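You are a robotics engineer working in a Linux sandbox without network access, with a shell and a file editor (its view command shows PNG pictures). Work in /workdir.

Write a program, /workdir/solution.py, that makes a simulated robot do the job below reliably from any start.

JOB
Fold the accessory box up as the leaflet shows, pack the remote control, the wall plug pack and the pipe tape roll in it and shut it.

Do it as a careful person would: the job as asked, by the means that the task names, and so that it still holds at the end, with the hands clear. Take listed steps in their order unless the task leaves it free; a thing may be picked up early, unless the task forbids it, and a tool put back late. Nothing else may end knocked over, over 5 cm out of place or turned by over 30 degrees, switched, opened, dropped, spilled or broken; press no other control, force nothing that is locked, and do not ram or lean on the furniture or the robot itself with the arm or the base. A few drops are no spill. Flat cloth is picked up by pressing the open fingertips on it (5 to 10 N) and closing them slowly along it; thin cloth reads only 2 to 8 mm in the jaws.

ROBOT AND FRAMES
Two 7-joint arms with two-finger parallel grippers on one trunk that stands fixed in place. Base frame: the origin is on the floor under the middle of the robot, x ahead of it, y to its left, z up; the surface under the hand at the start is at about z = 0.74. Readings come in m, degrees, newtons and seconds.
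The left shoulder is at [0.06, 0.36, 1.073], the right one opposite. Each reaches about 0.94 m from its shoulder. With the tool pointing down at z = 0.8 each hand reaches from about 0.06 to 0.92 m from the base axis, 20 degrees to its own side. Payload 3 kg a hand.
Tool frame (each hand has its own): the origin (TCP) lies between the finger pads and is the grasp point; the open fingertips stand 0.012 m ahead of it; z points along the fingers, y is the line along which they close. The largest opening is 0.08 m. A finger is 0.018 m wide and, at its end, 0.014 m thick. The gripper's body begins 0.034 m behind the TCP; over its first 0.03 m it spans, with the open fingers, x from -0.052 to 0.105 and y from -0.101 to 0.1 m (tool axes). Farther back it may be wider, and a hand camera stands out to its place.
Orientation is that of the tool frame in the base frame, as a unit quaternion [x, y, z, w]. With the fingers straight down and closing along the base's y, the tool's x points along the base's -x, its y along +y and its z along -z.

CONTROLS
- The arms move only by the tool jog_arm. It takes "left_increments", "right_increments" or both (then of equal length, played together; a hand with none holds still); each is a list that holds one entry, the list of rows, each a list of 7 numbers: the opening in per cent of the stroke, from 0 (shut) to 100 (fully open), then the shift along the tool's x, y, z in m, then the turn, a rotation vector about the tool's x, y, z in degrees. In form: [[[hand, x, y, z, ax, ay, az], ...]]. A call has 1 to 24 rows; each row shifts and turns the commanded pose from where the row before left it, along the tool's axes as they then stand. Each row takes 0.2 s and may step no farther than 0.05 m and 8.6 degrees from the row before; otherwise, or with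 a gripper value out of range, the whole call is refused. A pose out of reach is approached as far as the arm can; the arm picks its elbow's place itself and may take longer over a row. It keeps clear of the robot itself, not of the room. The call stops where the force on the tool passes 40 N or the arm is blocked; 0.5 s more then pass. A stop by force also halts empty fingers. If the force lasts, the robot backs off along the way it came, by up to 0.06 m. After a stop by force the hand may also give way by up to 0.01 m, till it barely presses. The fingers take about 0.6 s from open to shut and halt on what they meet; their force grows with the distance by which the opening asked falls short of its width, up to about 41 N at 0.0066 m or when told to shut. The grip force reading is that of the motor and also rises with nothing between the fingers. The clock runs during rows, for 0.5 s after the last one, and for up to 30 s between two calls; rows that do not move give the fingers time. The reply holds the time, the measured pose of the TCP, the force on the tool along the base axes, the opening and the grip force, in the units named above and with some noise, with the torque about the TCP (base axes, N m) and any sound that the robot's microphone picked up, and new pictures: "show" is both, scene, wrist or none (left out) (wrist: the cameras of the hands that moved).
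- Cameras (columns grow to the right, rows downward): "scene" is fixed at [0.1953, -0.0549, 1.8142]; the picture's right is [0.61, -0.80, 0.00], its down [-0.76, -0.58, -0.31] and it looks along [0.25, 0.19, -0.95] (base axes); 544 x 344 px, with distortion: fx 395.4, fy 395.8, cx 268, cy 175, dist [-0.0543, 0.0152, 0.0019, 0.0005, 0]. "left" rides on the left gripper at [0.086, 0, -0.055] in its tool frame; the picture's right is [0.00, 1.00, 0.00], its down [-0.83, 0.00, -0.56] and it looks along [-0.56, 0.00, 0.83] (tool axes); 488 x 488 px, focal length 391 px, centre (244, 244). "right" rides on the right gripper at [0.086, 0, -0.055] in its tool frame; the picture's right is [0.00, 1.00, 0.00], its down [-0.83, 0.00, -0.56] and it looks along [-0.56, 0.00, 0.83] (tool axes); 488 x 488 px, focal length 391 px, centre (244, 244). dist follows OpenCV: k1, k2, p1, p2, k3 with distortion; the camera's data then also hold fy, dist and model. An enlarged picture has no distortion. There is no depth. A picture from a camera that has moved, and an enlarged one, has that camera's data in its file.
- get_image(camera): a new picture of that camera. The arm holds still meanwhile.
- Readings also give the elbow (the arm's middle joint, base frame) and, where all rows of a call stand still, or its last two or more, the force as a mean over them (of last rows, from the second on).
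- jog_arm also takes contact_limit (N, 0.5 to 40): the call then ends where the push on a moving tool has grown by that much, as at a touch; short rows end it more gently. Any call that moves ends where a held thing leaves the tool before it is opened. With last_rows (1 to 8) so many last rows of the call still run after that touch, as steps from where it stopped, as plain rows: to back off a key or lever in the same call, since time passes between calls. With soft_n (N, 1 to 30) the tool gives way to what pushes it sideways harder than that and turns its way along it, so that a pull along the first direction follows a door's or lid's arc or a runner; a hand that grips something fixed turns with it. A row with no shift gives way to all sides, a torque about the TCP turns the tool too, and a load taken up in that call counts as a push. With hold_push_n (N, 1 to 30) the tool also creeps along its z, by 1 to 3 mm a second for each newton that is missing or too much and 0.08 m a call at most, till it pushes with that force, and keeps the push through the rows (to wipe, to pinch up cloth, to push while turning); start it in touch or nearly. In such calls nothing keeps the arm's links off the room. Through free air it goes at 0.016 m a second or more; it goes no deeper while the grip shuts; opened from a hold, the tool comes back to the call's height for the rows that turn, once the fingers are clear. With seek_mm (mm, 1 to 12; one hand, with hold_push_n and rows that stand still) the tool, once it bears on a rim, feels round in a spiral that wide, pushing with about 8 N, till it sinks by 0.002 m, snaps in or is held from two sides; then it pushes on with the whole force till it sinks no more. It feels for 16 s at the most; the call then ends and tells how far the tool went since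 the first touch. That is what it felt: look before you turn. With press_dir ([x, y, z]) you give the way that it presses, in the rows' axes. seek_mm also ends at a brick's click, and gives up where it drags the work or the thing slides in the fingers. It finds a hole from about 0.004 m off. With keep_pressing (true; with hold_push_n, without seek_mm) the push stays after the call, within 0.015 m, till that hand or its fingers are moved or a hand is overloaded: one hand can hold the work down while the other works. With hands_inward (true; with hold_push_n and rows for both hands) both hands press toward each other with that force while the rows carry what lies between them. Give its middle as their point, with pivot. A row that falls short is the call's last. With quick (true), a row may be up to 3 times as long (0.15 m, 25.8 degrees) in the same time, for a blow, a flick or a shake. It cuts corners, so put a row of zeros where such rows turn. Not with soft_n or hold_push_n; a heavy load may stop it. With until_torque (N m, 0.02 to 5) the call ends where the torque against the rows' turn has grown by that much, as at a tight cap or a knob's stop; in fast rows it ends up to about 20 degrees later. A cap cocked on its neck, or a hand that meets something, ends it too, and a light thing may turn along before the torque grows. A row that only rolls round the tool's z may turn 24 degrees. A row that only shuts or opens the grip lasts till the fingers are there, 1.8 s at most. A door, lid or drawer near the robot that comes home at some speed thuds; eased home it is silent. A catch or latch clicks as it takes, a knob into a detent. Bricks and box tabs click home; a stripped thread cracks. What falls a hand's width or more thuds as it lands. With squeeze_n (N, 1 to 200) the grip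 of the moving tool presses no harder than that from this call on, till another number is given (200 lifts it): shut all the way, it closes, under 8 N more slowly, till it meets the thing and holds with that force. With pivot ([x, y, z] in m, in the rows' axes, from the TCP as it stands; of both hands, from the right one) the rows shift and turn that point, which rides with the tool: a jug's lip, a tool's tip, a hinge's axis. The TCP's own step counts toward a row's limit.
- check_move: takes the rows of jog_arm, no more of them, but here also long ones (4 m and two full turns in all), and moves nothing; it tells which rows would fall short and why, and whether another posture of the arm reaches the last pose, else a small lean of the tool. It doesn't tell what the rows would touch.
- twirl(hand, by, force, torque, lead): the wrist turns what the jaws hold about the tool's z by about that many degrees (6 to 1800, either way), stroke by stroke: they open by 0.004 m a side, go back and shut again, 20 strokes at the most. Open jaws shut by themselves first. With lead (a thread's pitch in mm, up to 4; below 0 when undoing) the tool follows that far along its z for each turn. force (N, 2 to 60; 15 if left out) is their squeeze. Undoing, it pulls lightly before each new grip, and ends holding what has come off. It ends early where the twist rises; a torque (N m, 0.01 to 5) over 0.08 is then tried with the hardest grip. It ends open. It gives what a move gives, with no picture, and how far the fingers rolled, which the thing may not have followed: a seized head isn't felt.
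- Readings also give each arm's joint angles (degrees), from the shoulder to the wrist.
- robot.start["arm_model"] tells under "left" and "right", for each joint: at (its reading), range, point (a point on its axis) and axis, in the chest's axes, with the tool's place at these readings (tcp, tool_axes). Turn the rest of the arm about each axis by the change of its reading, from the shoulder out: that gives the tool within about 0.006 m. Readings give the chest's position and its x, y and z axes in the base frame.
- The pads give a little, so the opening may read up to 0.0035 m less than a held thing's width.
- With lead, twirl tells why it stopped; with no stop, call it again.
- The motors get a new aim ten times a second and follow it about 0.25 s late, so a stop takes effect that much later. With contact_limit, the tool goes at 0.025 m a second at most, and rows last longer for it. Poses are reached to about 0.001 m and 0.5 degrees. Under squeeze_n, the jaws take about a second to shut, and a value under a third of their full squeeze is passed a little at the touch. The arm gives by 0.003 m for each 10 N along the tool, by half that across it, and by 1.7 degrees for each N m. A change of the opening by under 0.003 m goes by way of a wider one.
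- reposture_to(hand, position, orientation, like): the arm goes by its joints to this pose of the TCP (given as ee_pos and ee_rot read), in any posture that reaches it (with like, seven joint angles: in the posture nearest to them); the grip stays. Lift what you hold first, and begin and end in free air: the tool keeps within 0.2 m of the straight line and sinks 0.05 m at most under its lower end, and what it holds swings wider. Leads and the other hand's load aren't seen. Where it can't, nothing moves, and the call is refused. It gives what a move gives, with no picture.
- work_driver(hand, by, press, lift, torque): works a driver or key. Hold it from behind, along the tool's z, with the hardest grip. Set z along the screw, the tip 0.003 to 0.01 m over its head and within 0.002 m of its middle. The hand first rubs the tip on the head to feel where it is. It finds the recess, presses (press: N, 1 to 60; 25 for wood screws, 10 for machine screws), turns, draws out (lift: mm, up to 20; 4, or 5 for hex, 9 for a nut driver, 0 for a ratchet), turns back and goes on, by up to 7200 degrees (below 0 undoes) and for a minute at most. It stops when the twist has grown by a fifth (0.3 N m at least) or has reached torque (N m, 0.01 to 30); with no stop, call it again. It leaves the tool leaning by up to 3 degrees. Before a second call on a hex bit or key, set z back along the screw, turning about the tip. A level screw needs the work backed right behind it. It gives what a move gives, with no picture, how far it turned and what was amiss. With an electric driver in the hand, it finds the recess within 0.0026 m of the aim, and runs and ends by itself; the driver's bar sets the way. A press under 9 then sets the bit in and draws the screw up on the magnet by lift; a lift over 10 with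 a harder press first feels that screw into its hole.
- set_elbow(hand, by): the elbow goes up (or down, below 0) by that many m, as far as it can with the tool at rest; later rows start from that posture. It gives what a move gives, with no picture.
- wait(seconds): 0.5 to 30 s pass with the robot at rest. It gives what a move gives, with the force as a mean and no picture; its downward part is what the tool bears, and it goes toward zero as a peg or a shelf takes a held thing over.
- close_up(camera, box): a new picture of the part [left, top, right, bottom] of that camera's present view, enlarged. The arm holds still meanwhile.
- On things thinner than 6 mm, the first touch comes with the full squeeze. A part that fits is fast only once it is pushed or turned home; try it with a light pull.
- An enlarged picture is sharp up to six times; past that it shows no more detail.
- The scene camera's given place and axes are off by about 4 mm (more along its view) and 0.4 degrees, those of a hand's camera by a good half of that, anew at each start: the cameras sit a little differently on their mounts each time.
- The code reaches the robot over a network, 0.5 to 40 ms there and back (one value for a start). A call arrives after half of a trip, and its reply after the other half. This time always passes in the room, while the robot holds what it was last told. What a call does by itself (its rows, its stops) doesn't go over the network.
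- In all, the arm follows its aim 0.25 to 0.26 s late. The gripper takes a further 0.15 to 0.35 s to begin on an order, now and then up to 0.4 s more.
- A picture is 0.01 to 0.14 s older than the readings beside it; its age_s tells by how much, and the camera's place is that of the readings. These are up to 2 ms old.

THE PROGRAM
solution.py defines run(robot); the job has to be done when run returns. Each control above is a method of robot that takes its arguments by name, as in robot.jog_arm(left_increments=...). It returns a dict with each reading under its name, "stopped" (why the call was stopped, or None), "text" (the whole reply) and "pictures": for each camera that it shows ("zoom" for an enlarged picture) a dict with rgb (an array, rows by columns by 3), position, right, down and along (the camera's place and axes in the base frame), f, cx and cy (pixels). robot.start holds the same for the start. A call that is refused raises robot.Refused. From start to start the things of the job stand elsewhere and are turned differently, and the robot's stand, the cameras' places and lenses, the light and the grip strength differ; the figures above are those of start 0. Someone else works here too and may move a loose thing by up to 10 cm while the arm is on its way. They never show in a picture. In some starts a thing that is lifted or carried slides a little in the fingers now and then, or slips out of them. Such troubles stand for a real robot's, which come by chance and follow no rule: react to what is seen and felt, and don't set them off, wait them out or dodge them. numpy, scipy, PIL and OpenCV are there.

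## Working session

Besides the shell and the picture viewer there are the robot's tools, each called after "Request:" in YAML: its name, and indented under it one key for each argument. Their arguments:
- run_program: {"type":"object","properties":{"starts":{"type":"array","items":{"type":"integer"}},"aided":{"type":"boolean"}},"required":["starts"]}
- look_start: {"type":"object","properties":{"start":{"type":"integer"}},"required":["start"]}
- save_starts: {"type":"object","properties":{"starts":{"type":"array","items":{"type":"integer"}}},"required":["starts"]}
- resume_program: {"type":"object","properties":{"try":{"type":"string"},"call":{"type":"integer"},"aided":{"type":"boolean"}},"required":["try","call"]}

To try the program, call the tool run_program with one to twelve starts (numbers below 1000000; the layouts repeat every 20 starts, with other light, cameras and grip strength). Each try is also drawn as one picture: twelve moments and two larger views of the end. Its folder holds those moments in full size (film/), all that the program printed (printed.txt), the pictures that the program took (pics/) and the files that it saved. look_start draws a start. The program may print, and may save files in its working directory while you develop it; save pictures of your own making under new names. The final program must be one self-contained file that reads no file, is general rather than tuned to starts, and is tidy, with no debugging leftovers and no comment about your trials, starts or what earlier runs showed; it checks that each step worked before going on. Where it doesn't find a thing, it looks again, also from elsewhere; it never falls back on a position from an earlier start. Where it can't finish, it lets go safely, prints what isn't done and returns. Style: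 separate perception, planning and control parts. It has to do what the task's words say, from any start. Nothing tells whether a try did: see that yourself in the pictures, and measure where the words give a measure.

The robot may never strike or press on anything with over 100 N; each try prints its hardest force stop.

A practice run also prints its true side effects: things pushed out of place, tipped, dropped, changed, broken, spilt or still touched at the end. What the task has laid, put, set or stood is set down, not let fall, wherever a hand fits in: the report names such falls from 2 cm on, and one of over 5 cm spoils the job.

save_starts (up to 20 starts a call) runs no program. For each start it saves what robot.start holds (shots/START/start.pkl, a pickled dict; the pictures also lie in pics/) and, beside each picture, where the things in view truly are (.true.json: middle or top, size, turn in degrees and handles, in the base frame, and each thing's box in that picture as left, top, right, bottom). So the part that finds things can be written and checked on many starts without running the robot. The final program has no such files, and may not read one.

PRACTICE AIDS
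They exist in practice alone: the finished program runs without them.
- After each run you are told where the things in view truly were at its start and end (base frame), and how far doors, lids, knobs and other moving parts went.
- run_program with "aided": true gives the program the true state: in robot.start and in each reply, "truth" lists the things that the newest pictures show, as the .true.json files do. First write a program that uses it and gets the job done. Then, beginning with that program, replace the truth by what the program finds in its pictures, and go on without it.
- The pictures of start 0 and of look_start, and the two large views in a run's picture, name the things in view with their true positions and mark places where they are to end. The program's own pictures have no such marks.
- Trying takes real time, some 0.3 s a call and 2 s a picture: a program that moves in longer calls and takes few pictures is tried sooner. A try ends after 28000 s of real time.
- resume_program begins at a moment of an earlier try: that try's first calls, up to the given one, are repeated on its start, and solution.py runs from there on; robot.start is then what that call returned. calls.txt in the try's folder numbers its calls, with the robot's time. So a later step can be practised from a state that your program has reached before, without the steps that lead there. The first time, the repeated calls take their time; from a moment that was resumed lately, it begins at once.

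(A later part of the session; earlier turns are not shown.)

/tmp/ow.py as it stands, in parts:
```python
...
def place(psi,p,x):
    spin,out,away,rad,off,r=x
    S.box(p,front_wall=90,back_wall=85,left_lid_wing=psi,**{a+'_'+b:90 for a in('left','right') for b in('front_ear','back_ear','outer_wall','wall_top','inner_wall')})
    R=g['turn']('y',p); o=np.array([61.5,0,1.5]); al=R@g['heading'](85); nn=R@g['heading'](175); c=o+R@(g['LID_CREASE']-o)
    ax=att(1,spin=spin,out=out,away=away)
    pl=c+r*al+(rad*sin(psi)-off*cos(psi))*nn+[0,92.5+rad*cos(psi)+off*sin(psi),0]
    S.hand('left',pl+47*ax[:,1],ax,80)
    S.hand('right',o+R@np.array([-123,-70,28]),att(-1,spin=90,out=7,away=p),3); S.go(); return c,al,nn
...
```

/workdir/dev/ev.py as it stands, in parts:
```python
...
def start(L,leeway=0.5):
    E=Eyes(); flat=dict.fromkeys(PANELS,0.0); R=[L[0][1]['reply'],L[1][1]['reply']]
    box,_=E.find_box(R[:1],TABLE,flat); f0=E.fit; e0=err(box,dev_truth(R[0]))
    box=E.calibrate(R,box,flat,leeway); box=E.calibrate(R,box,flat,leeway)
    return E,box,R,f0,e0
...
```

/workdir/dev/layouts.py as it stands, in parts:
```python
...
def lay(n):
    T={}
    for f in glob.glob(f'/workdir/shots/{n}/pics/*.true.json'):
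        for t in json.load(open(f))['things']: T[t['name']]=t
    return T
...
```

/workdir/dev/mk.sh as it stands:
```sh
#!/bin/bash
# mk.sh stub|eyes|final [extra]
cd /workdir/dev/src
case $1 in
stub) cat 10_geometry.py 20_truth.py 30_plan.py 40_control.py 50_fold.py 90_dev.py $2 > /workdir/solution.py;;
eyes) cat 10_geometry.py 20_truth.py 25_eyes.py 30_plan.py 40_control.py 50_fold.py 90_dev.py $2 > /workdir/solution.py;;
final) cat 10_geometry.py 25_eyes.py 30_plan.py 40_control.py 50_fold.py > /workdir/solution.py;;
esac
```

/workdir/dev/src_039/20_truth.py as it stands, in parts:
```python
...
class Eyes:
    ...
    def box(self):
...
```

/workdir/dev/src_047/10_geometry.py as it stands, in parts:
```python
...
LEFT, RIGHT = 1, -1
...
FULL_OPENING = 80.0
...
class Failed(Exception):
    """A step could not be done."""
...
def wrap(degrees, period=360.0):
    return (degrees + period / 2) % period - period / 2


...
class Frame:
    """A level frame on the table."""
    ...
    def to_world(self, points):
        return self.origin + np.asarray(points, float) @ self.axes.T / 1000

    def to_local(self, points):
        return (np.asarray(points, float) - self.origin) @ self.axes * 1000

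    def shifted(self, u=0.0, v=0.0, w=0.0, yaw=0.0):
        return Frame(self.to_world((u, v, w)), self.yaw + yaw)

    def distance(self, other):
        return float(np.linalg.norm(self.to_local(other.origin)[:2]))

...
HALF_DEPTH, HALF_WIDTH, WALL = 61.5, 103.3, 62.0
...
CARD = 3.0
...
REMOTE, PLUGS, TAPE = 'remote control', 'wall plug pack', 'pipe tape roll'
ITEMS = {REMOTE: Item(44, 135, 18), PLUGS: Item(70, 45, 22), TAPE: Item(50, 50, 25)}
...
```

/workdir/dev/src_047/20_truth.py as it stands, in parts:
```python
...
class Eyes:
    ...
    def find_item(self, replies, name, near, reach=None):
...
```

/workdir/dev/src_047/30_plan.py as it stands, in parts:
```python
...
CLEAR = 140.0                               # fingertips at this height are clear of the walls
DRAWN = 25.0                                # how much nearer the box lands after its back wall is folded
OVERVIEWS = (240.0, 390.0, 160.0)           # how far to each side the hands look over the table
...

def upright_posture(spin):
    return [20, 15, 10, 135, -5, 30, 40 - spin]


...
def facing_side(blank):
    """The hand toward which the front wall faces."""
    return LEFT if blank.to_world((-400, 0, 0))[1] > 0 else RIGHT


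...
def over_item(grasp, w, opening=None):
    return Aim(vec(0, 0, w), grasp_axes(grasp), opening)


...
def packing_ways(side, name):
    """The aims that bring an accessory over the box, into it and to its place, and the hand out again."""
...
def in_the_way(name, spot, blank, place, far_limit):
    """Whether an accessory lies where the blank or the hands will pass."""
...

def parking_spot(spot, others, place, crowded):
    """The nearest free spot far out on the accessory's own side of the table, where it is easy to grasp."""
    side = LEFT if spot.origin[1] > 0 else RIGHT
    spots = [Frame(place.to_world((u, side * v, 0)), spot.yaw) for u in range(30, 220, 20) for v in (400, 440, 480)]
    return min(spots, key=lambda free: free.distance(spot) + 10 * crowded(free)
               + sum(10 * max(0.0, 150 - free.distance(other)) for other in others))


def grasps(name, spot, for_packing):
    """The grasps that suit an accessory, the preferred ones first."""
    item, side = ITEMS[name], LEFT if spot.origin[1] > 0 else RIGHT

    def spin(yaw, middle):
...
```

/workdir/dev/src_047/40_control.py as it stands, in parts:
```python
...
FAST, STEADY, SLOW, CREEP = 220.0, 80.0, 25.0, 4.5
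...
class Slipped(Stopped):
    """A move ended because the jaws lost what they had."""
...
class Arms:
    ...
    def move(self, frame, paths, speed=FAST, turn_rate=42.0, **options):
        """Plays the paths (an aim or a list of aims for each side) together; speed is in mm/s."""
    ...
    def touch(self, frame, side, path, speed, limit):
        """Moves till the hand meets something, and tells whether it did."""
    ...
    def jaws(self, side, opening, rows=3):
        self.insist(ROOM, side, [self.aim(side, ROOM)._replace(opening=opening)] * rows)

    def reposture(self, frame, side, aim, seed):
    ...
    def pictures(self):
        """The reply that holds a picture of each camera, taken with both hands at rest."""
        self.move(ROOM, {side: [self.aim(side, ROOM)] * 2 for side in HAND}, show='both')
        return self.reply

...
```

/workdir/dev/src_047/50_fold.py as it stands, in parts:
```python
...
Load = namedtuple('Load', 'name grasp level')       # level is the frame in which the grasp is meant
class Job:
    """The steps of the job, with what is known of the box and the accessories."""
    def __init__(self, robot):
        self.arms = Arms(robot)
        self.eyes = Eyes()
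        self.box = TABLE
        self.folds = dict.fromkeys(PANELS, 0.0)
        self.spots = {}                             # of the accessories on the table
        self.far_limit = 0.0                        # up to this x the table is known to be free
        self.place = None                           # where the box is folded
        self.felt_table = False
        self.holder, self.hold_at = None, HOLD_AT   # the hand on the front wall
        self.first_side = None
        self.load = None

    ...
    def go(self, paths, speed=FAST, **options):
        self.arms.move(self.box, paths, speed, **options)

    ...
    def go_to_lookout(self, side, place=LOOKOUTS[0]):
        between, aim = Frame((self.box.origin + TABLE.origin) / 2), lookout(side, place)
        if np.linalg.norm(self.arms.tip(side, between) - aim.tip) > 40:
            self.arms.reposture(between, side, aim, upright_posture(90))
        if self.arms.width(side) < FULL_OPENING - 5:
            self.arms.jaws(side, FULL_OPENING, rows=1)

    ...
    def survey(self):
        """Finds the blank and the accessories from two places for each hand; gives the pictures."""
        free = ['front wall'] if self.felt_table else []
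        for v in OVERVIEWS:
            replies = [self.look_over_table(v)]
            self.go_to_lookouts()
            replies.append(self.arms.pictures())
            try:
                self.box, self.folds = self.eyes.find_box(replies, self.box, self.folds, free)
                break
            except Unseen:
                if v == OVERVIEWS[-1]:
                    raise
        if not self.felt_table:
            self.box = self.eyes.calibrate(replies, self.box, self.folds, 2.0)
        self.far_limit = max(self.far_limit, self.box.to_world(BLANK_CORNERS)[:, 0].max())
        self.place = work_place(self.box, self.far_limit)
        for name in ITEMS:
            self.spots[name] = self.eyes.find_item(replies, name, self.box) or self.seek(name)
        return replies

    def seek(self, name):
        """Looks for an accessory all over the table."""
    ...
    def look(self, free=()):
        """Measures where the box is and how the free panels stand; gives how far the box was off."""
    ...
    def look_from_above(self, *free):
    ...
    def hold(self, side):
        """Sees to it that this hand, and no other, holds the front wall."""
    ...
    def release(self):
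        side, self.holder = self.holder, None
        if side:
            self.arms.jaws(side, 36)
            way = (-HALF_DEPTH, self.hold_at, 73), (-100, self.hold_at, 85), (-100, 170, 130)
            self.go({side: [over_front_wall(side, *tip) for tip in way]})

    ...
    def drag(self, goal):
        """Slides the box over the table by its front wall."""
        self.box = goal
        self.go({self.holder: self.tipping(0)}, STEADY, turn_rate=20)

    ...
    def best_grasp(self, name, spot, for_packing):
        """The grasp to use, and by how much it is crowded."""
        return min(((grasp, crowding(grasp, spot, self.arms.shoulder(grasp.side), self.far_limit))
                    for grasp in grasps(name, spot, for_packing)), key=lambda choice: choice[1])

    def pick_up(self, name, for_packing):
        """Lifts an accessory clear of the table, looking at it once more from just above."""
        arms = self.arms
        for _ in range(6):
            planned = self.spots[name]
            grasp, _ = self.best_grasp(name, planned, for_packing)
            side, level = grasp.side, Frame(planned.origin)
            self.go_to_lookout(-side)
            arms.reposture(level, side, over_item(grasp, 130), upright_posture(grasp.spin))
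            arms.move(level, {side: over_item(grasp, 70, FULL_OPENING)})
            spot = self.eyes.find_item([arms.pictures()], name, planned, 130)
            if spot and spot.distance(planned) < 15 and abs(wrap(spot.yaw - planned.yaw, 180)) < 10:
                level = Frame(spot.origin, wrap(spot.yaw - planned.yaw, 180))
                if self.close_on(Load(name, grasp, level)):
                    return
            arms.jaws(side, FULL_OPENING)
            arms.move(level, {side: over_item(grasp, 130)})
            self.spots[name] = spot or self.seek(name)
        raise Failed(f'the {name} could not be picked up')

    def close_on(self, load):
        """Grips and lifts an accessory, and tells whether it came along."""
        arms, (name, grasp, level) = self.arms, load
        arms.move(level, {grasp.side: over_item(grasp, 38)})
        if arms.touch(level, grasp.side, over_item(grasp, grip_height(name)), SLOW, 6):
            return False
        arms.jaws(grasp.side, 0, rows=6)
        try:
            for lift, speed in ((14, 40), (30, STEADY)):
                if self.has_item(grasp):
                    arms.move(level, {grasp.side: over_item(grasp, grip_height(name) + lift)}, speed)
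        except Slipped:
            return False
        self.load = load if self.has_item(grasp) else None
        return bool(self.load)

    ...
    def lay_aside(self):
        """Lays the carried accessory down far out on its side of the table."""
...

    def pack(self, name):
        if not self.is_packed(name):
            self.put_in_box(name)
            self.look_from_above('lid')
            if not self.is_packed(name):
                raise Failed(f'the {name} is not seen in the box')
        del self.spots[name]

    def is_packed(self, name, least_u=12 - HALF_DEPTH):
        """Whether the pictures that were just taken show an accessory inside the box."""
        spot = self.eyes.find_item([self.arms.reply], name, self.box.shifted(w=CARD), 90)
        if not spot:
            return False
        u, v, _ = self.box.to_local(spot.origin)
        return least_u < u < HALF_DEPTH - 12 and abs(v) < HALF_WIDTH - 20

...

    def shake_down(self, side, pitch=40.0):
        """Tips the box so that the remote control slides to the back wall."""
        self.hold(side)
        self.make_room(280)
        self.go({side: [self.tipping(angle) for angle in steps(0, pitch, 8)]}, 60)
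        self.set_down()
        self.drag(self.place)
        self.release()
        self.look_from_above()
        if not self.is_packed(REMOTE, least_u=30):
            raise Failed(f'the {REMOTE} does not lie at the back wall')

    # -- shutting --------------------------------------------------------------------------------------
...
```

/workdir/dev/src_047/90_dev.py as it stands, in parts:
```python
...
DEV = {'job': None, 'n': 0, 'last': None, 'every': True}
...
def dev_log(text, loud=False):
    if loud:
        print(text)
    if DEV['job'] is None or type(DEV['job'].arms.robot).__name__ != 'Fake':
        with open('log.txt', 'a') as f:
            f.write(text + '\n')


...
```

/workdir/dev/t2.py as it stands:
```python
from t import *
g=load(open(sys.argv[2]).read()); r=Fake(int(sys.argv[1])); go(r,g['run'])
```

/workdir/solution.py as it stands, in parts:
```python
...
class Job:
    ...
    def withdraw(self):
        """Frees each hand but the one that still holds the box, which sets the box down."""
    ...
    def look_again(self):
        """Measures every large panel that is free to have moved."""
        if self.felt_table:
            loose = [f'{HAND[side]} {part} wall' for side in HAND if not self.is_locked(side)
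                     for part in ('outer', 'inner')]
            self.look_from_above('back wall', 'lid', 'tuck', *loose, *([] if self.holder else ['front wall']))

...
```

```bash
cd /workdir/dev; cp -r src src_047b; python - <<'E'
import re
p='src/30_plan.py'; s=open(p).read()
s=s.replace('''def parking_spot(spot, others, place, crowded):
    """The nearest free spot far out on the accessory's own side of the table, where it is easy to grasp."""
    side = LEFT if spot.origin[1] > 0 else RIGHT
    spots = [Frame(place.to_world((u, side * v, 0)), spot.yaw) for u in range(30, 220, 20) for v in (400, 440, 480)]
    return min(spots, key=lambda free: free.distance(spot) + 10 * crowded(free)
               + sum(10 * max(0.0, 150 - free.distance(other)) for other in others))


def grasps(name, spot, for_packing):
    """The grasps that suit an accessory, the preferred ones first."""
    item, side = ITEMS[name], LEFT if spot.origin[1] > 0 else RIGHT
''','''def lies_in(box, spot, least_u=12 - HALF_DEPTH):
    u, v, _ = box.to_local(spot.origin)
    return least_u < u < HALF_DEPTH - 12 and abs(v) < HALF_WIDTH - 15


def box_stand(spot, place):
    """Where the open box leaves a hand room to grasp at the spot: at its place, or else out to the other side."""
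    u, v, _ = place.to_local(spot.origin)
    gap = np.hypot(max(0.0, -HALF_DEPTH - u, u - 120), max(0.0, abs(v) - HALF_WIDTH))
    return place if gap > HAND_ROOM else place.shifted(v=-side_of(spot.origin) * HAND_ROOM)


def parking_spot(spot, others, place, crowded):
    """The nearest free spot far out on the accessory's own side of the table, where it is easy to grasp."""
    def cost(free):
        return crowded(free), free.distance(spot) + sum(10 * max(0.0, 150 - free.distance(other)) for other in others)
    return min((Frame(place.to_world((u, side_of(spot.origin) * v, 0)), spot.yaw)
                for u in range(30, 220, 20) for v in (400, 440, 480)), key=cost)


def grasps(name, spot, for_packing):
    """The grasps that suit an accessory, the preferred ones first."""
    item, side = ITEMS[name], side_of(spot.origin)
''')
s=s.replace('''    return LEFT if blank.to_world((-400, 0, 0))[1] > 0 else RIGHT
''','''    return side_of(blank.to_world((-400, 0, 0)))
''')
s=s.replace('''def upright_posture(spin):''','''def side_of(point):
    """The hand on whose side of the robot a point lies."""
    return LEFT if point[1] > 0 else RIGHT


def upright_posture(spin):''')
s=s.replace('''DRAWN = 25.0 ''','''HAND_ROOM = 115.0                           # how far from the box a hand must be to reach down to the table
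DRAWN = 25.0 ''')
open(p,'w').write(s)

p='src/50_fold.py'; s=open(p).read()
s=s.replace('''        for name in ITEMS:
            if in_the_way(name, self.spots[name], self.box, self.place, self.far_limit):
                self.pick_up(name, False)
                self.lay_aside()
''','''        for name in ITEMS:
            self.clear_away(name)
''')
a=s.index('    def pick_up(self, name, for_packing):'); b=s.index('    def close_on(self, load):')
s=s[:a]+'''    def pick_up(self, name, for_packing):
        """Looks at an accessory from just above and lifts it; where that fails, it is sought anew. Tells which."""
        arms, planned = self.arms, self.spots[name]
        grasp, _ = self.best_grasp(name, planned, for_packing)
        side, level = grasp.side, Frame(planned.origin)
        self.go_to_lookout(-side)
        arms.reposture(level, side, over_item(grasp, 130), upright_posture(grasp.spin))
        arms.move(level, {side: over_item(grasp, 70, FULL_OPENING)})
        spot = self.eyes.find_item([arms.pictures()], name, planned, 130)
        if spot and spot.distance(planned) < 15 and abs(wrap(spot.yaw - planned.yaw, 180)) < 10:
            level = Frame(spot.origin, wrap(spot.yaw - planned.yaw, 180))
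            if self.close_on(Load(name, grasp, level)):
                return True
        arms.jaws(side, FULL_OPENING)
        arms.move(level, {side: over_item(grasp, 130)})
        self.spots[name] = spot or self.seek(name)
        return False

'''+s[b:]
a=s.index('    def pack(self, name):'); b=s.index('    def shake_down(')
s=s[:a]+'''    def clear_away(self, name):
        """Lays an accessory aside if it lies where the box is to be folded."""
        for _ in range(6):
            if not in_the_way(name, self.spots[name], self.box, self.place, self.far_limit):
                return
            if self.pick_up(name, False):
                self.lay_aside()
                return
        raise Failed(f'the {name} could not be picked up')

    def pack(self, name):
        """Puts an accessory in the box; one that lies awkwardly or too near the box is first laid elsewhere."""
        self.look_into_box(name)
        for _ in range(10):
            spot = self.spots[name]
            if lies_in(self.box, spot):
                return
            stand = box_stand(spot, self.place)
            self.shift_box(stand)
            if stand is not self.place or self.best_grasp(name, spot, True)[1] > 0:
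                if self.pick_up(name, False):
                    self.lay_aside()
            elif self.pick_up(name, True):
                self.put_in_box()
                self.look_into_box(name)
        raise Failed(f'the {name} could not be brought into the box')

    def look_into_box(self, name):
        """Notes where an accessory lies if the pictures that were just taken show it in the box."""
        spot = self.eyes.find_item([self.arms.reply], name, self.box.shifted(w=CARD), 90)
        if spot and lies_in(self.box, spot):
            self.spots[name] = spot

    def shift_box(self, goal):
        """Drags the open box to the goal, with the hand whose shoulder is the farther from that way."""
        if self.box.distance(goal) > 40:
            self.hold(-side_of(self.box.origin + goal.origin))
            self.drag(goal)
            self.release()
            self.look_from_above()

    def put_in_box(self):
        arms, (name, grasp, _) = self.arms, self.load
        way_over, way_in, way_down, way_out = packing_ways(grasp.side, name)
        self.go({grasp.side: way_over}, 0.7 * FAST)
        if self.look() > 10:
            self.go({grasp.side: way_over[-1]}, STEADY)
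        self.go({grasp.side: way_in}, 50)
        arms.touch(self.box, grasp.side, way_down, 15, 5)
        self.load = None
        arms.jaws(grasp.side, grasp.width + 5)
        self.go({grasp.side: way_out}, 1.5 * STEADY)
        self.look_from_above('lid')

'''+s[b:]
s=s.replace('''        self.look_from_above()
        if not self.is_packed(REMOTE, least_u=30):
''','''        self.look_from_above()
        self.look_into_box(REMOTE)
        if not lies_in(self.box, self.spots[REMOTE], least_u=30):
''')
s=s.replace("self.spots = {}                             # of the accessories on the table","self.spots = {}                             # of the accessories")
open(p,'w').write(s)
E
cat t.py; cat layouts.py | head -30
python - <<'E'
import numpy as np
g={}
exec(open('src/10_geometry.py').read()+open('src/30_plan.py').read(),g)
from layouts import lay
for n in range(20):
    T=lay(n); b=T['accessory box']; blank=g['Frame']([*b['centre'][:2],.74],b['yaw']+90)
    far=blank.to_world(g['BLANK_CORNERS'])[:,0].max(); place=g['work_place'](blank,far); out=[]
    for k in g['ITEMS']:
        sp=g['Frame']([*T[k]['centre'][:2],.74],T[k]['yaw'])
        way=g['in_the_way'](k,sp,blank,place,far)
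        out.append('%s %s%s%s'%(k[:4],np.round(place.to_local(sp.origin)[:2]).astype(int),' way' if way else '',' NEAR' if not way and g['box_stand'](sp,place) is not place else ''))
    print(n,round(far,3),*out,sep=' | ')
E
```

```text
import sys,time,traceback,os; sys.path.insert(0,'/workdir/dev')
from fake import *
def load(extra=''):
    g={'__name__':'sol'}; exec(compile(''.join(open('/workdir/dev/src/'+f).read() for f in ('10_geometry.py','20_truth.py','30_plan.py','40_control.py','50_fold.py','90_dev.py'))+extra,'sol','exec'),g); return g
def go(r,fn):
    t=time.time()
    try: fn(r)
    except Exception as e: print('EXC',repr(e),[x.name for x in traceback.extract_tb(e.__traceback__)][-4:],traceback.extract_tb(e.__traceback__)[-1].lineno)
    pickle.dump((r.track,{h:np.radians(r.S[h+'_joint angles']) for h in H}),open('/tmp/track.pkl','wb'))
    r.report(); print('real',round(time.time()-t))
if __name__=='__main__':
    g=load(); r=Fake(int(sys.argv[1])); go(r,g['run']); r.film(n=16)
import json,glob,numpy as np,cv2
def lay(n):
    T={}
    for f in glob.glob(f'/workdir/shots/{n}/pics/*.true.json'):
        for t in json.load(open(f))['things']: T[t['name']]=t
    return T
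if __name__=='__main__':
    for n in range(20):
        T=lay(n); b=T['accessory box']; th=b['yaw']+90; c=np.array(b['centre'][:2]); a=np.radians(th); B=np.array([[np.cos(a),-np.sin(a)],[np.sin(a),np.cos(a)]])
        s=f'{n:2d} c {c[0]:.3f} {c[1]:6.3f} th {th:5.0f} '
        for k in ('remote control','wall plug pack','pipe tape roll'):
            if k in T:
                p=np.array(T[k]['centre'][:2]); q=B.T@(p-c)*1e3; s+=f'| {k[:4]} {p[0]:.2f} {p[1]:5.2f} uv {q[0]:4.0f} {q[1]:4.0f} y{T[k]["yaw"]:4.0f} '
            else: s+='| ? '
        print(s)
0 | 0.697 | remo [-93 462] | wall [ -43 -291] way | pipe [  87 -165] way
1 | 0.762 | remo [212 346] | wall [ 269 -217] | pipe [ -52 -331]
2 | 0.685 | remo [ 70 352] | wall [  31 -410] | pipe [ 143 -213] way
3 | 0.771 | remo [ 20 391] | wall [ 266 -282] | pipe [  43 -321]
4 | 0.66 | remo [ 46 435] | wall [ -36 -247] way | pipe [  89 -160] way
5 | 0.749 | remo [-93 353] | wall [ 127 -264] way | pipe [  28 -338]
6 | 0.72 | remo [ 38 349] | wall [ 107 -330] | pipe [ -63 -373]
7 | 0.681 | remo [143 314] way | wall [ -88 -399] | pipe [-129 -284] way
8 | 0.727 | remo [ 96 234] way | wall [-131 -373] | pipe [  65 -327]
9 | 0.665 | remo [104 298] way | wall [ -44 -313] way | pipe [ -28 -431]
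10 | 0.74 | remo [ 91 322] | wall [ 174 -331] | pipe [  26 -386]
11 | 0.845 | remo [135 271] way | wall [ -29 -297] way | pipe [ 294 -243] way
12 | 0.644 | remo [-32 480] | wall [  91 -218] way | pipe [  -1 -414]
13 | 0.799 | remo [ 27 396] | wall [ 266 -296] way | pipe [  89 -344]
14 | 0.753 | remo [202 210] way | wall [  14 -368] | pipe [ 138 -326]
15 | 0.726 | remo [ -8 399] | wall [  56 -469] | pipe [ 131 -316]
16 | 0.665 | remo [138 195] way | wall [ 119 -401] way | pipe [-128 -385]
17 | 0.738 | remo [-120  291] way | wall [ -98 -438] | pipe [ -48 -340] way
18 | 0.776 | remo [ 37 345] | wall [ 112 -291] way | pipe [ 261 -224] way
19 | 0.659 | remo [ 36 384] | wall [ -96 -383] | pipe [ 237 -311]
```

```bash
cd /workdir/dev; cat > x_drop.py <<'E'


# ---- DEV: injected drops ----
INJ = {}
_put = Job.put_in_box


def inj_put(self):
    name, grasp, _ = self.load
    rng = INJ.setdefault('rng', np.random.default_rng(int(abs(self.arms.robot.start['left_ee_pos'][0]) * 1e5 + 1e4 * abs(self.arms.robot.start['right_ft_force'][1]))))
    n = INJ[name] = INJ.get(name, 0) + 1
    half = {REMOTE: 68, PLUGS: 35, TAPE: 25}[name]
    if n == 1:
        v = 107 + half + rng.uniform(2, 45)
    elif n == 2 and SECOND:
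        v = rng.uniform(10, 107 + 0.8 * half)
    else:
        return _put(self)
    way = packing_ways(grasp.side, name)[0][0]
    self.go({grasp.side: [way, way._replace(tip=(-31, grasp.side * v, 92))]}, 0.7 * FAST)
    dev_log(f'!!! INJECTED drop {n} of {name} at v {v:.0f}', True)
    try:
        self.arms.jaws(grasp.side, grasp.width + 6, rows=4)
        self.arms.jaws(grasp.side, 0, rows=5)
    except Failed:
        pass
    raise Slipped('INJECTED drop')


Job.put_in_box = inj_put
E
(cat x_drop.py; echo "SECOND = False") > /tmp/x1.py
(python t2.py 2 /tmp/x1.py > /tmp/f2.txt 2>&1 & python t2.py 12 /tmp/x1.py > /tmp/f12.txt 2>&1; wait)
for n in 2 12; do grep -E '!!!|shift_box|Gave|folded,' /tmp/f$n.txt | sed -E 's/ q[-0-9,]+//g' | cut -c1-170 | head -40; sed -n '/^[a-z_]* *gap/,$p' /tmp/f$n.txt | cut -c1-200; done
```

```text
!!! INJECTED drop 1 of remote control at v 204
!!! FAIL 231 ['pack'] INJECTED drop
258 456.1 drag:3<shift_box:4 box[1,1,2]y0 fw=90 l=-49 | l [-61.4,48.4,30.1] F[0,1,1] o2.3
259 457.2 release:3<shift_box:5 box[6,1,2]y0 fw=83 | l [-61.5,48.0,29.5] F[0,0,0] o36.0
260 458.7 release:5<shift_box:5  | l [-100.0,170.0,130.0] F[0,0,0] o36.0
264 462.8 shift_box:6<pack:8 
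283 488.2 drag:3<shift_box:4 l=-49 | l [-61.4,47.6,30.1] F[0,-1,1] o2.3
284 489.3 release:3<shift_box:5 box[5,0,2]y-0 fw=83 | l [-61.5,48.0,29.5] F[0,0,0] o36.0
285 490.8 release:5<shift_box:5  | l [-100.0,170.0,130.0] F[0,0,0] o36.0
289 495.1 shift_box:6<pack:8 
!!! INJECTED drop 1 of wall plug pack at v 161
!!! FAIL 331 ['pack'] INJECTED drop
358 592.6 drag:3<shift_box:4 box[1,-2,2]y-0 fw=90 l=-49 rc[37,-10,12]y-1 | r [-61.4,-48.5,30.0] F[0,-1,1] o2.3
359 593.7 release:3<shift_box:5 box[6,-1,2]y0 fw=83 rc[41,-10,12]y-1 | r [-61.5,-48.0,29.5] F[0,0,0] o36.0
360 595.2 release:5<shift_box:5  | r [-100.0,-170.0,130.0] F[0,0,0] o36.0
364 599.3 shift_box:6<pack:8 
383 625.1 drag:3<shift_box:4 box[0,0,2]y0 l=-48 rc[33,0,12]y5 | r [-61.4,-47.5,30.0] F[0,1,1] o2.3
384 626.2 release:3<shift_box:5 box[5,0,2]y1 fw=82 l=-49 rc[37,0,12]y5 | r [-61.5,-48.0,29.5] F[0,0,0] o36.0
385 627.7 release:5<shift_box:5 fw=83 | r [-100.0,-170.0,130.0] F[0,0,0] o36.0
389 632.0 shift_box:6<pack:8 
!!! INJECTED drop 1 of pipe tape roll at v 151
!!! FAIL 416 ['pack'] INJECTED drop
443 712.8 drag:3<shift_box:4 box[1,-1,2]y-0 l=-48 rc[35,-11,12]y-2 wpp[-21,-33,14]y-94 | r [-61.4,-48.5,29.9] F[0,-1,1] o2.3
444 713.9 release:3<shift_box:5 box[6,-1,2]y0 fw=83 l=-49 rc[39,-10,12]y-2 wpp[-16,-33,14]y-93 | r [-61.5,-48.0,29.5] F[0,0,0] o36.0
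445 715.4 release:5<shift_box:5  | r [-100.0,-170.0,130.0] F[0,0,0] o36.0
449 719.5 shift_box:6<pack:8 
468 746.8 drag:3<shift_box:4 l=-49 rc[31,0,12]y3 wpp[-25,-29,14]y-90 | r [-61.4,-47.4,30.0] F[0,1,1] o2.3
469 747.9 release:3<shift_box:5 box[5,0,2]y1 fw=83 rc[35,0,12]y4 wpp[-21,-29,14]y-90 | r [-61.5,-48.0,29.5] F[0,0,0] o36.0
470 749.4 release:5<shift_box:5  | r [-100.0,-170.0,130.0] F[0,0,0] o36.0
474 753.6 shift_box:6<pack:8 
The box is folded, packed and shut.
shift_box      gap 0.243 bulge bulge lim 32 l4 low 0.406 ll7 side 0.48  
look_over_table gap 0.26 bulge bulge lim 24 r4 low 0.216 rl7 side 0.51  
go_to_lookout  gap 0.085 bulge bulge lim 9 r4 low 0.114 ll7 side 0.51  left body/left wall top 1@324; left body/left inner wall 2@324; right body/front wall 3@277; left body/front wall 3@324
survey         gap 0.243 bulge bulge lim 34 l4 low 0.406 ll7 side 0.48  
pick_up        gap 0.241 bulge bulge lim 18 l4 low 0.156 ll7 side 0.51  
close_on       gap 0.306 bulge l5b lim 20 l4 low 0.095 ll7 side 0.51  
lay_aside      gap 0.319 bulge l5b lim 19 l4 low 0.094 ll7 side 0.51  
raise_front_wall gap 0.158 hand hand lim 12 l4 low 0.186 rl7 side 0.51  
hover_over_blank gap 0.058 hand hand lim 16 l4 low 0.115 ll7 side 0.48  
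feel_table     gap 0.055 hand hand lim 17 r4 low 0.088 rl7 side 0.48  
pry_front_wall gap 0.076 hand hand lim 11 r4 low 0.053 ll7 side 0.48  
push_front_wall gap 0.065 hand hand lim 14 r4 low 0.053 ll7 side 0.48  left camera/right block 11@78
grip_leaning_wall gap 0.202 bulge bulge lim 16 r4 low 0.114 rl7 side 0.48  right body/front wall 9@101
lower_over_wall gap 0.046 l7 l7 lim 16 r4 low 0.114 ll7 side 0.48  left body/left wall top 1@350; left body/left inner wall 2@350; right body/front wall 3@284; left body/front wall 3@350
drag           gap 0.111 hand l7 lim 13 r4 low 0.114 ll7 side 0.49  right body/front wall 4@392; left body/front wall 7@173; right body/right front ear 7@237; right body/right lid wing 8@374
swing_base_over gap 0.056 bulge l7 lim 10 r4 low 0.077 ll7 side 0.49  right body/front wall 8@127; left block/base 9@121; left block/left outer wall 9@121; right body/right front ear 10@137
set_down       gap 0.167 hand l7 lim 10 r4 low 0.098 ll7 side 0.49  left body/left inner wall 1@246; left body/left wall top 1@294; right body/right inner wall 1@294; left body/front wall 2@294
fold_back_wall gap 0.223 bulge l5b lim 26 r4 low 0.114 rl7 side 0.48  right body/front wall 8@151; right body/right front ear 10@151
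grip_upright_wall gap 0.046 l7 l7 lim 10 l4 low 0.114 ll7 side 0.48  left body/left wall top 1@285; left body/left inner wall 1@285; left body/front wall 2@285; right body/front wall 3@281
release        gap 0.037 hand l6b lim 8 r4 low 0.114 ll7 side 0.48  left body/left wall top 1@287; left body/left inner wall 1@353; left body/front wall 2@287; right body/front wall 2@287
fold_front_ear gap 0.054 hand hand lim 8 r4 low 0.114 ll7 side 0.48  right body/front wall 6@205; left body/front wall 7@160; right body/right front ear 8@205; left body/left front ear 9@160
fold_back_ear  gap 0.043 l7 bulge lim 18 l4 low 0.094 ll7 side 0.55  right camera/front wall 3@184; left camera/front wall 3@229; right block/right lid wing 4@182; right camera/right front ear 5@184
fold_ears      gap 0.273 hand l7 lim 26 l4 low 0.114 ll7 side 0.48  right body/front wall 5@241; left body/front wall 7@196; right body/right front ear 7@241; left body/left front ear 9@196
raise_side_flap gap 0.109 hand l7 lim 10 r4 low 0.098 ll7 side 0.49  left body/left wall top 1@289; left body/left inner wall 1@292; left body/front wall 2@289; left body/left front ear 4@292
roll_inner_wall gap 0.037 hand hand lim 24 l4 low 0.105 ll7 side 0.48  left body/left wall top 1@308; left body/left inner wall 1@310; left body/front wall 3@308; right body/front wall 4@267
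squeeze_side_wall gap 0.039 hand hand lim 26 r4 low 0.105 ll7 side 0.48  left body/left inner wall 1@314; left body/left wall top 1@314; left body/front wall 2@314; right body/front wall 4@268
press_wall_top gap 0.042 hand hand lim 26 r4 low 0.104 ll7 side 0.48  left body/left wall top 0@272; right body/right wall top 0@318; left body/left outer wall 1@272; left body/left inner wall 1@272
press_tabs_home gap 0.04 hand hand lim 26 r4 low 0.105 ll7 side 0.48  left body/left wall top 0@273; right body/right wall top 0@320; left body/left inner wall 1@273; right body/right outer wall 1@320
lock_side_wall gap 0.04 hand hand lim 25 r4 low 0.105 ll7 side 0.48  left body/left wall top 0@274; right body/right wall top 1@320; left body/left outer wall 2@274; left body/left inner wall 2@274
fold_side_wall gap 0.272 l7 hand lim 26 l4 low 0.114 ll7 side 0.48  left body/left wall top 1@327; left body/left inner wall 2@327; right body/front wall 3@280; left body/front wall 3@327
fold_wing      gap 0.045 bulge l7 lim 17 l4 low 0.114 ll7 side 0.54  left body/left wall top 0@334; left body/left inner wall 0@334; left body/lid 0@334; right body/right lid wing 0@334
bend_lid_back  gap 0.071 bulge l7 lim 24 r4 low 0.115 rl7 side 0.48  left body/left lid wing 4@384; right body/front wall 4@389; right body/right lid wing 8@376; left body/tuck flap 8@379
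open_lid       gap 0.237 bulge bulge lim 56 l4 low 0.416 ll7 side 0.48  
inj_put        gap 0.268 bulge l5b lim 14 l4 low 0.132 ll7 side 0.49  
withdraw       gap 0.268 bulge l5b lim 14 l4 low 0.177 ll7 side 0.51  
look_again     gap 0.237 bulge bulge lim 56 l4 low 0.416 ll7 side 0.48  
shift_box      gap 0.243 bulge bulge lim 32 l4 low 0.406 ll7 side 0.48  
put_in_box     gap 0.128 hand l7 lim 14 l4 low 0.11 rl7 side 0.48  left body/front wall 2@511; right body/right wall top 4@649; left body/lid 5@511; right body/right inner wall 5@649
shake_down     gap 0.189 bulge hand lim 25 l4 low 0.123 ll7 side 0.48  left body/front wall 11@526
push_lid_over  gap 0.037 hand l6b lim 22 l4 low 0.115 rl7 side 0.48  left body/tuck flap 7@790; right body/right lid wing 10@792; right body/front wall 11@786
bring_lid_forward gap 0.243 bulge bulge lim 34 l4 low 0.406 ll7 side 0.48  
shut_lid       gap 0.034 hand hand lim 16 r4 low 0.119 ll7 side 0.48  right body/tuck flap 0@829; right body/lid 2@827; right body/right lid wing 7@828
TOUCH 271.7 ('press_wall_top', 'left body', 'left wall top')
TOUCH 273.0 ('press_tabs_home', 'left body', 'left wall top')
TOUCH 318.2 ('press_wall_top', 'right body', 'right wall top')
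TOUCH 319.5 ('press_tabs_home', 'right body', 'right wall top')
TOUCH 333.7 ('fold_wing', 'left body', 'lid')
TOUCH 333.7 ('fold_wing', 'left body', 'left inner wall')
TOUCH 334.1 ('fold_wing', 'right body', 'right lid wing')
TOUCH 361.4 ('fold_wing', 'lid', 'right body')
TOUCH 361.4 ('fold_wing', 'left body', 'left lid wing')
TOUCH 829.4 ('shut_lid', 'right body', 'tuck flap')
LEAF look_over_table 8 tuck flap 0.2
LEAF go_to_lookout 5 tuck flap 87.6
LEAF survey 8 tuck flap 9.2
LEAF pick_up 8 tuck flap 10.1
LEAF close_on 8 tuck flap 14.4
LEAF lay_aside 8 tuck flap 19.8
LEAF raise_front_wall 5 tuck flap 94.5
LEAF hover_over_blank 8 tuck flap 32.4
LEAF feel_table 8 tuck flap 35.4
LEAF pry_front_wall 5 tuck flap 61.7
LEAF push_front_wall 5 tuck flap 74.3
LEAF grip_leaning_wall 5 tuck flap 95.4
LEAF lower_over_wall 5 tuck flap 97.8
LEAF drag 3 tuck flap 103.0
LEAF swing_base_over 16 tuck flap 139.6
LEAF fold_back_ear 29 left body 223.5
LEAF raise_side_flap 29 tuck flap 245.4
LEAF set_down 48 tuck flap 246.5
LEAF fold_wing 26 left body 356.7
LEAF bend_lid_back 35 left body 383.5
LEAF shake_down 45 tuck flap 528.0
LEAF push_lid_over 38 left body 788.4
LEAF shut_lid 36 left body 818.2
calls 530 time 847 hardest 25
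real 177
!!! INJECTED drop 1 of remote control at v 208
!!! FAIL 230 ['pack'] INJECTED drop
257 458.0 drag:3<shift_box:4 box[1,1,2]y0 l=-49 | l [-61.4,48.4,30.2] F[0,1,2] o2.3
258 459.1 release:3<shift_box:5 box[6,1,2]y0 fw=83 rw=103 | l [-61.5,48.0,29.5] F[0,0,0] o36.0
259 460.6 release:5<shift_box:5  | l [-100.0,170.0,130.0] F[0,0,0] o36.0
263 464.7 shift_box:6<pack:8 
282 490.1 drag:3<shift_box:4 box[0,0,2]y-0 l=-49 | l [-61.4,47.6,30.1] F[0,-1,1] o2.3
283 491.2 release:3<shift_box:5 box[5,0,2]y-0 fw=83 | l [-61.5,48.0,29.5] F[0,0,0] o36.0
284 492.7 release:5<shift_box:5  | l [-100.0,170.0,130.0] F[0,0,0] o36.0
288 497.0 shift_box:6<pack:8 
!!! INJECTED drop 1 of wall plug pack at v 156
!!! FAIL 330 ['pack'] INJECTED drop
357 596.8 drag:3<shift_box:4 box[1,-2,2]y-0 l=-49 rc[36,-10,12]y-2 | r [-61.4,-48.5,30.0] F[0,-1,1] o2.3
358 597.9 release:3<shift_box:5 box[6,-1,2]y0 fw=83 rc[40,-9,12]y-2 | r [-61.5,-48.0,29.5] F[0,0,0] o36.0
359 599.4 release:5<shift_box:5  | r [-100.0,-170.0,130.0] F[0,0,0] o36.0
363 603.5 shift_box:6<pack:8 
382 629.7 drag:3<shift_box:4 box[0,0,2]y0 fw=90 l=-49 rc[31,-1,12]y2 | r [-61.4,-47.5,30.0] F[0,1,1] o2.3
383 630.8 release:3<shift_box:5 box[6,0,2]y1 fw=82 rc[34,0,12]y3 | r [-61.5,-48.0,29.5] F[0,0,0] o36.0
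384 632.3 release:5<shift_box:5 fw=83 l=-50 | r [-100.0,-170.0,130.0] F[0,0,0] o36.0
388 636.5 shift_box:6<pack:8 
!!! INJECTED drop 1 of pipe tape roll at v 141
!!! FAIL 415 ['pack'] INJECTED drop
442 716.4 drag:3<shift_box:4 box[1,-2,2]y-0 l=-49 ptr[417,-142,752]y-168 rc[32,-11,12]y-4 wpp[-20,-33,14]y86 | r [-61.4,-48.5,29.9] F[0,-1,1] o2.3
443 717.5 release:3<shift_box:5 box[6,-1,2]y0 fw=83 rc[36,-10,12]y-3 wpp[-15,-33,14]y87 | r [-61.5,-48.0,29.5] F[0,0,0] o36.0
444 719.0 release:5<shift_box:5  | r [-100.0,-170.0,130.0] F[0,0,0] o36.0
448 723.1 shift_box:6<pack:8 
467 750.4 drag:3<shift_box:4 l=-49 rc[28,-2,12]y1 wpp[-24,-29,14]y90 | r [-61.4,-47.5,29.8] F[0,1,1] o2.3
468 751.5 release:3<shift_box:5 box[5,0,2]y1 fw=83 rc[33,-1,12]y2 wpp[-18,-29,14]y91 | r [-61.5,-48.0,29.5] F[0,0,0] o36.0
469 753.0 release:5<shift_box:5  | r [-100.0,-170.0,130.0] F[0,0,0] o36.0
473 757.2 shift_box:6<pack:8 
The box is folded, packed and shut.
shift_box      gap 0.243 bulge bulge lim 30 l4 low 0.406 ll7 side 0.48  
look_over_table gap 0.197 hand bulge lim 13 l4 low 0.216 rl7 side 0.55  
go_to_lookout  gap 0.079 bulge bulge lim 7 r4 low 0.114 ll7 side 0.55  left body/left wall top 4@324; left body/left inner wall 5@324; right body/front wall 6@279; left body/front wall 6@325
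survey         gap 0.242 bulge bulge lim 34 l4 low 0.406 ll7 side 0.48  
pick_up        gap 0.241 bulge bulge lim 12 l4 low 0.156 ll7 side 0.55  
close_on       gap 0.322 bulge l5b lim 14 l4 low 0.095 ll7 side 0.55  
lay_aside      gap 0.334 bulge l5b lim 16 l4 low 0.094 ll7 side 0.57  
raise_front_wall gap 0.164 hand hand lim 7 l4 low 0.186 rl7 side 0.57  
hover_over_blank gap 0.058 hand hand lim 9 l4 low 0.115 ll7 side 0.48  
feel_table     gap 0.055 hand hand lim 25 r4 low 0.088 rl7 side 0.48  
pry_front_wall gap 0.076 hand hand lim 20 r4 low 0.053 ll7 side 0.48  
push_front_wall gap 0.065 hand hand lim 13 l4 low 0.053 ll7 side 0.48  left camera/right block 11@82
grip_leaning_wall gap 0.195 bulge l7 lim 19 r4 low 0.114 rl7 side 0.49  right body/front wall 9@104
lower_over_wall gap 0.046 l7 l7 lim 19 r4 low 0.114 ll7 side 0.49  right body/right lid wing 2@350; left body/left wall top 4@350; left body/left inner wall 5@350; right body/front wall 6@286
drag           gap 0.111 hand l7 lim 8 r4 low 0.114 ll7 side 0.5  right body/front wall 6@222; right body/right lid wing 6@375; left body/front wall 7@177; right body/right front ear 8@222
swing_base_over gap 0.054 bulge l7 lim 6 r4 low 0.077 ll7 side 0.49  right body/front wall 8@140; left block/base 9@124; left block/left outer wall 10@123; right body/right front ear 10@140
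set_down       gap 0.167 hand l7 lim 6 r4 low 0.098 ll7 side 0.5  right body/right inner wall 0@296; left body/left inner wall 2@250; left body/left wall top 4@296; left body/front wall 7@296
fold_back_wall gap 0.267 bulge l5b lim 23 r4 low 0.114 rl7 side 0.48  right body/front wall 8@154; right body/right front ear 10@154
grip_upright_wall gap 0.046 l7 l7 lim 7 l4 low 0.114 ll7 side 0.48  left body/left wall top 3@287; left body/left inner wall 5@288; right body/right lid wing 5@351; right body/front wall 6@284
release        gap 0.037 hand l6b lim 6 r4 low 0.114 ll7 side 0.48  left body/left wall top 3@353; right body/right lid wing 3@799; left body/left inner wall 4@353; left body/front wall 5@353
fold_front_ear gap 0.054 hand hand lim 7 l4 low 0.114 ll7 side 0.48  right body/front wall 6@220; left body/front wall 7@163; right body/right front ear 8@220; right body/right back ear 8@220
fold_back_ear  gap 0.043 bulge l7 lim 15 l4 low 0.094 ll7 side 0.55  right block/right lid wing 4@186; right camera/front wall 6@187; left block/left lid wing 6@224; left camera/front wall 6@232
fold_ears      gap 0.273 hand l7 lim 23 l4 low 0.114 ll7 side 0.48  right body/front wall 7@245; left body/front wall 9@199; right body/right front ear 9@245; right body/right back ear 9@245
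raise_side_flap gap 0.108 hand l7 lim 7 r4 low 0.098 ll7 side 0.49  right body/right inner wall 3@295; left body/left wall top 3@306; left body/left inner wall 4@250; left body/front wall 6@292
roll_inner_wall gap 0.036 hand hand lim 21 l4 low 0.108 ll7 side 0.48  left body/left wall top 3@309; left body/left inner wall 4@312; left body/front wall 6@309; right body/front wall 7@266
squeeze_side_wall gap 0.039 hand hand lim 24 l4 low 0.108 ll7 side 0.48  left body/left wall top 5@270; left body/left inner wall 6@315; right body/front wall 7@270; right body/right wall top 7@315
press_wall_top gap 0.041 hand hand lim 24 l4 low 0.104 ll7 side 0.48  left body/left wall top 0@274; right body/right wall top 0@319; left body/left outer wall 1@274; left body/left inner wall 1@274
press_tabs_home gap 0.04 hand hand lim 24 l4 low 0.107 ll7 side 0.48  left body/left wall top 0@275; right body/right wall top 0@320; left body/left outer wall 1@275; left body/left inner wall 1@275
lock_side_wall gap 0.04 hand hand lim 22 l4 low 0.107 ll7 side 0.48  left body/left wall top 0@276; left body/left outer wall 1@276; left body/left inner wall 1@276; right body/right wall top 1@321
fold_side_wall gap 0.271 l7 hand lim 23 r4 low 0.114 ll7 side 0.48  left body/left wall top 4@327; left body/left inner wall 5@327; right body/front wall 6@282; left body/front wall 6@327
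fold_wing      gap 0.049 hand l7 lim 14 l4 low 0.114 ll7 side 0.54  left body/lid 0@334; right body/right lid wing 0@335; right body/lid 0@361; left body/left lid wing 0@362
bend_lid_back  gap 0.071 bulge l7 lim 22 r4 low 0.115 rl7 side 0.48  left body/left lid wing 2@384; right body/right lid wing 6@376; right body/front wall 8@376; left body/tuck flap 8@379
open_lid       gap 0.237 bulge bulge lim 54 l4 low 0.416 ll7 side 0.48  
inj_put        gap 0.264 bulge l5b lim 7 l4 low 0.13 ll7 side 0.53  
withdraw       gap 0.264 bulge l5b lim 7 l4 low 0.177 ll7 side 0.55  
look_again     gap 0.237 bulge bulge lim 55 l4 low 0.416 ll7 side 0.48  
shift_box      gap 0.243 bulge bulge lim 30 l4 low 0.406 ll7 side 0.48  
put_in_box     gap 0.128 hand l7 lim 11 l4 low 0.11 rl7 side 0.49  left body/front wall 2@513; right body/right wall top 4@654; left body/lid 5@513; right body/right inner wall 5@654
shake_down     gap 0.19 bulge bulge lim 23 l4 low 0.123 ll7 side 0.48  left body/front wall 11@528
push_lid_over  gap 0.037 hand l6b lim 19 l4 low 0.115 rl7 side 0.48  left body/tuck flap 6@793; right body/right lid wing 7@796; right body/front wall 11@793
bring_lid_forward gap 0.243 bulge bulge lim 32 l4 low 0.406 ll7 side 0.48  
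shut_lid       gap 0.034 hand hand lim 13 r4 low 0.119 ll7 side 0.48  right body/tuck flap 0@833; right body/lid 2@832; right body/right lid wing 7@832
TOUCH 274.1 ('press_wall_top', 'left body', 'left wall top')
TOUCH 275.4 ('press_tabs_home', 'left body', 'left wall top')
TOUCH 276.1 ('lock_side_wall', 'left body', 'left wall top')
TOUCH 318.8 ('press_wall_top', 'right body', 'right wall top')
TOUCH 320.1 ('press_tabs_home', 'right body', 'right wall top')
TOUCH 334.1 ('fold_wing', 'left body', 'lid')
TOUCH 334.7 ('fold_wing', 'right body', 'right lid wing')
TOUCH 361.4 ('fold_wing', 'lid', 'right body')
TOUCH 362.0 ('fold_wing', 'left body', 'left lid wing')
TOUCH 833.3 ('shut_lid', 'right body', 'tuck flap')
LEAF look_over_table 54 tuck flap 0.2
LEAF go_to_lookout 51 tuck flap 90.5
LEAF survey 54 tuck flap 9.4
LEAF pick_up 54 tuck flap 11.5
LEAF close_on 54 tuck flap 16.4
LEAF lay_aside 54 tuck flap 22.0
LEAF raise_front_wall 51 tuck flap 97.8
LEAF hover_over_blank 54 tuck flap 35.1
LEAF feel_table 54 tuck flap 37.8
LEAF pry_front_wall 51 tuck flap 60.1
LEAF push_front_wall 51 tuck flap 77.3
LEAF grip_leaning_wall 51 tuck flap 98.6
LEAF lower_over_wall 51 tuck flap 101.0
LEAF drag 51 tuck flap 106.0
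LEAF fold_back_ear 52 left body 227.3
LEAF raise_side_flap 57 tuck flap 249.3
LEAF fold_wing 49 left body 357.1
LEAF bend_lid_back 59 left body 383.7
LEAF shut_lid 57 left body 821.4
calls 529 time 851 hardest 25
real 213
```

```bash
cd /workdir/dev; cat x_drop.py > /tmp/x2.py; cat >> /tmp/x2.py <<'E'
SECOND = True
_pack, _shake = Job.pack, Job.shake_down


def inj_pack(self, name):
    try:
        return _pack(self, name)
    except Failed as e:
        if 'INJECTED' in str(e):
            raise
        INJ[name + 'f'] = INJ.get(name + 'f', 0) + 1
        if INJ[name + 'f'] < 2:
            raise
        dev_log(f'!!! GIVEUP {name} {e}', True)
        INJ[name + 'g'] = 1
        self.withdraw()
        self.look_again()


def inj_shake(self, side):
    try:
        return _shake(self, side)
    except Failed as e:
        if not INJ.get(REMOTE + 'g'):
            raise
        dev_log(f'!!! GIVEUP shake {e}', True)


Job.pack, Job.shake_down = inj_pack, inj_shake
E
cp /tmp/x2.py x_drop2.py; ./mk.sh eyes /tmp/x2.py; python -c "import ast;ast.parse(open('/workdir/solution.py').read())"; cp -r src src_048
```

```text
(no output)
```

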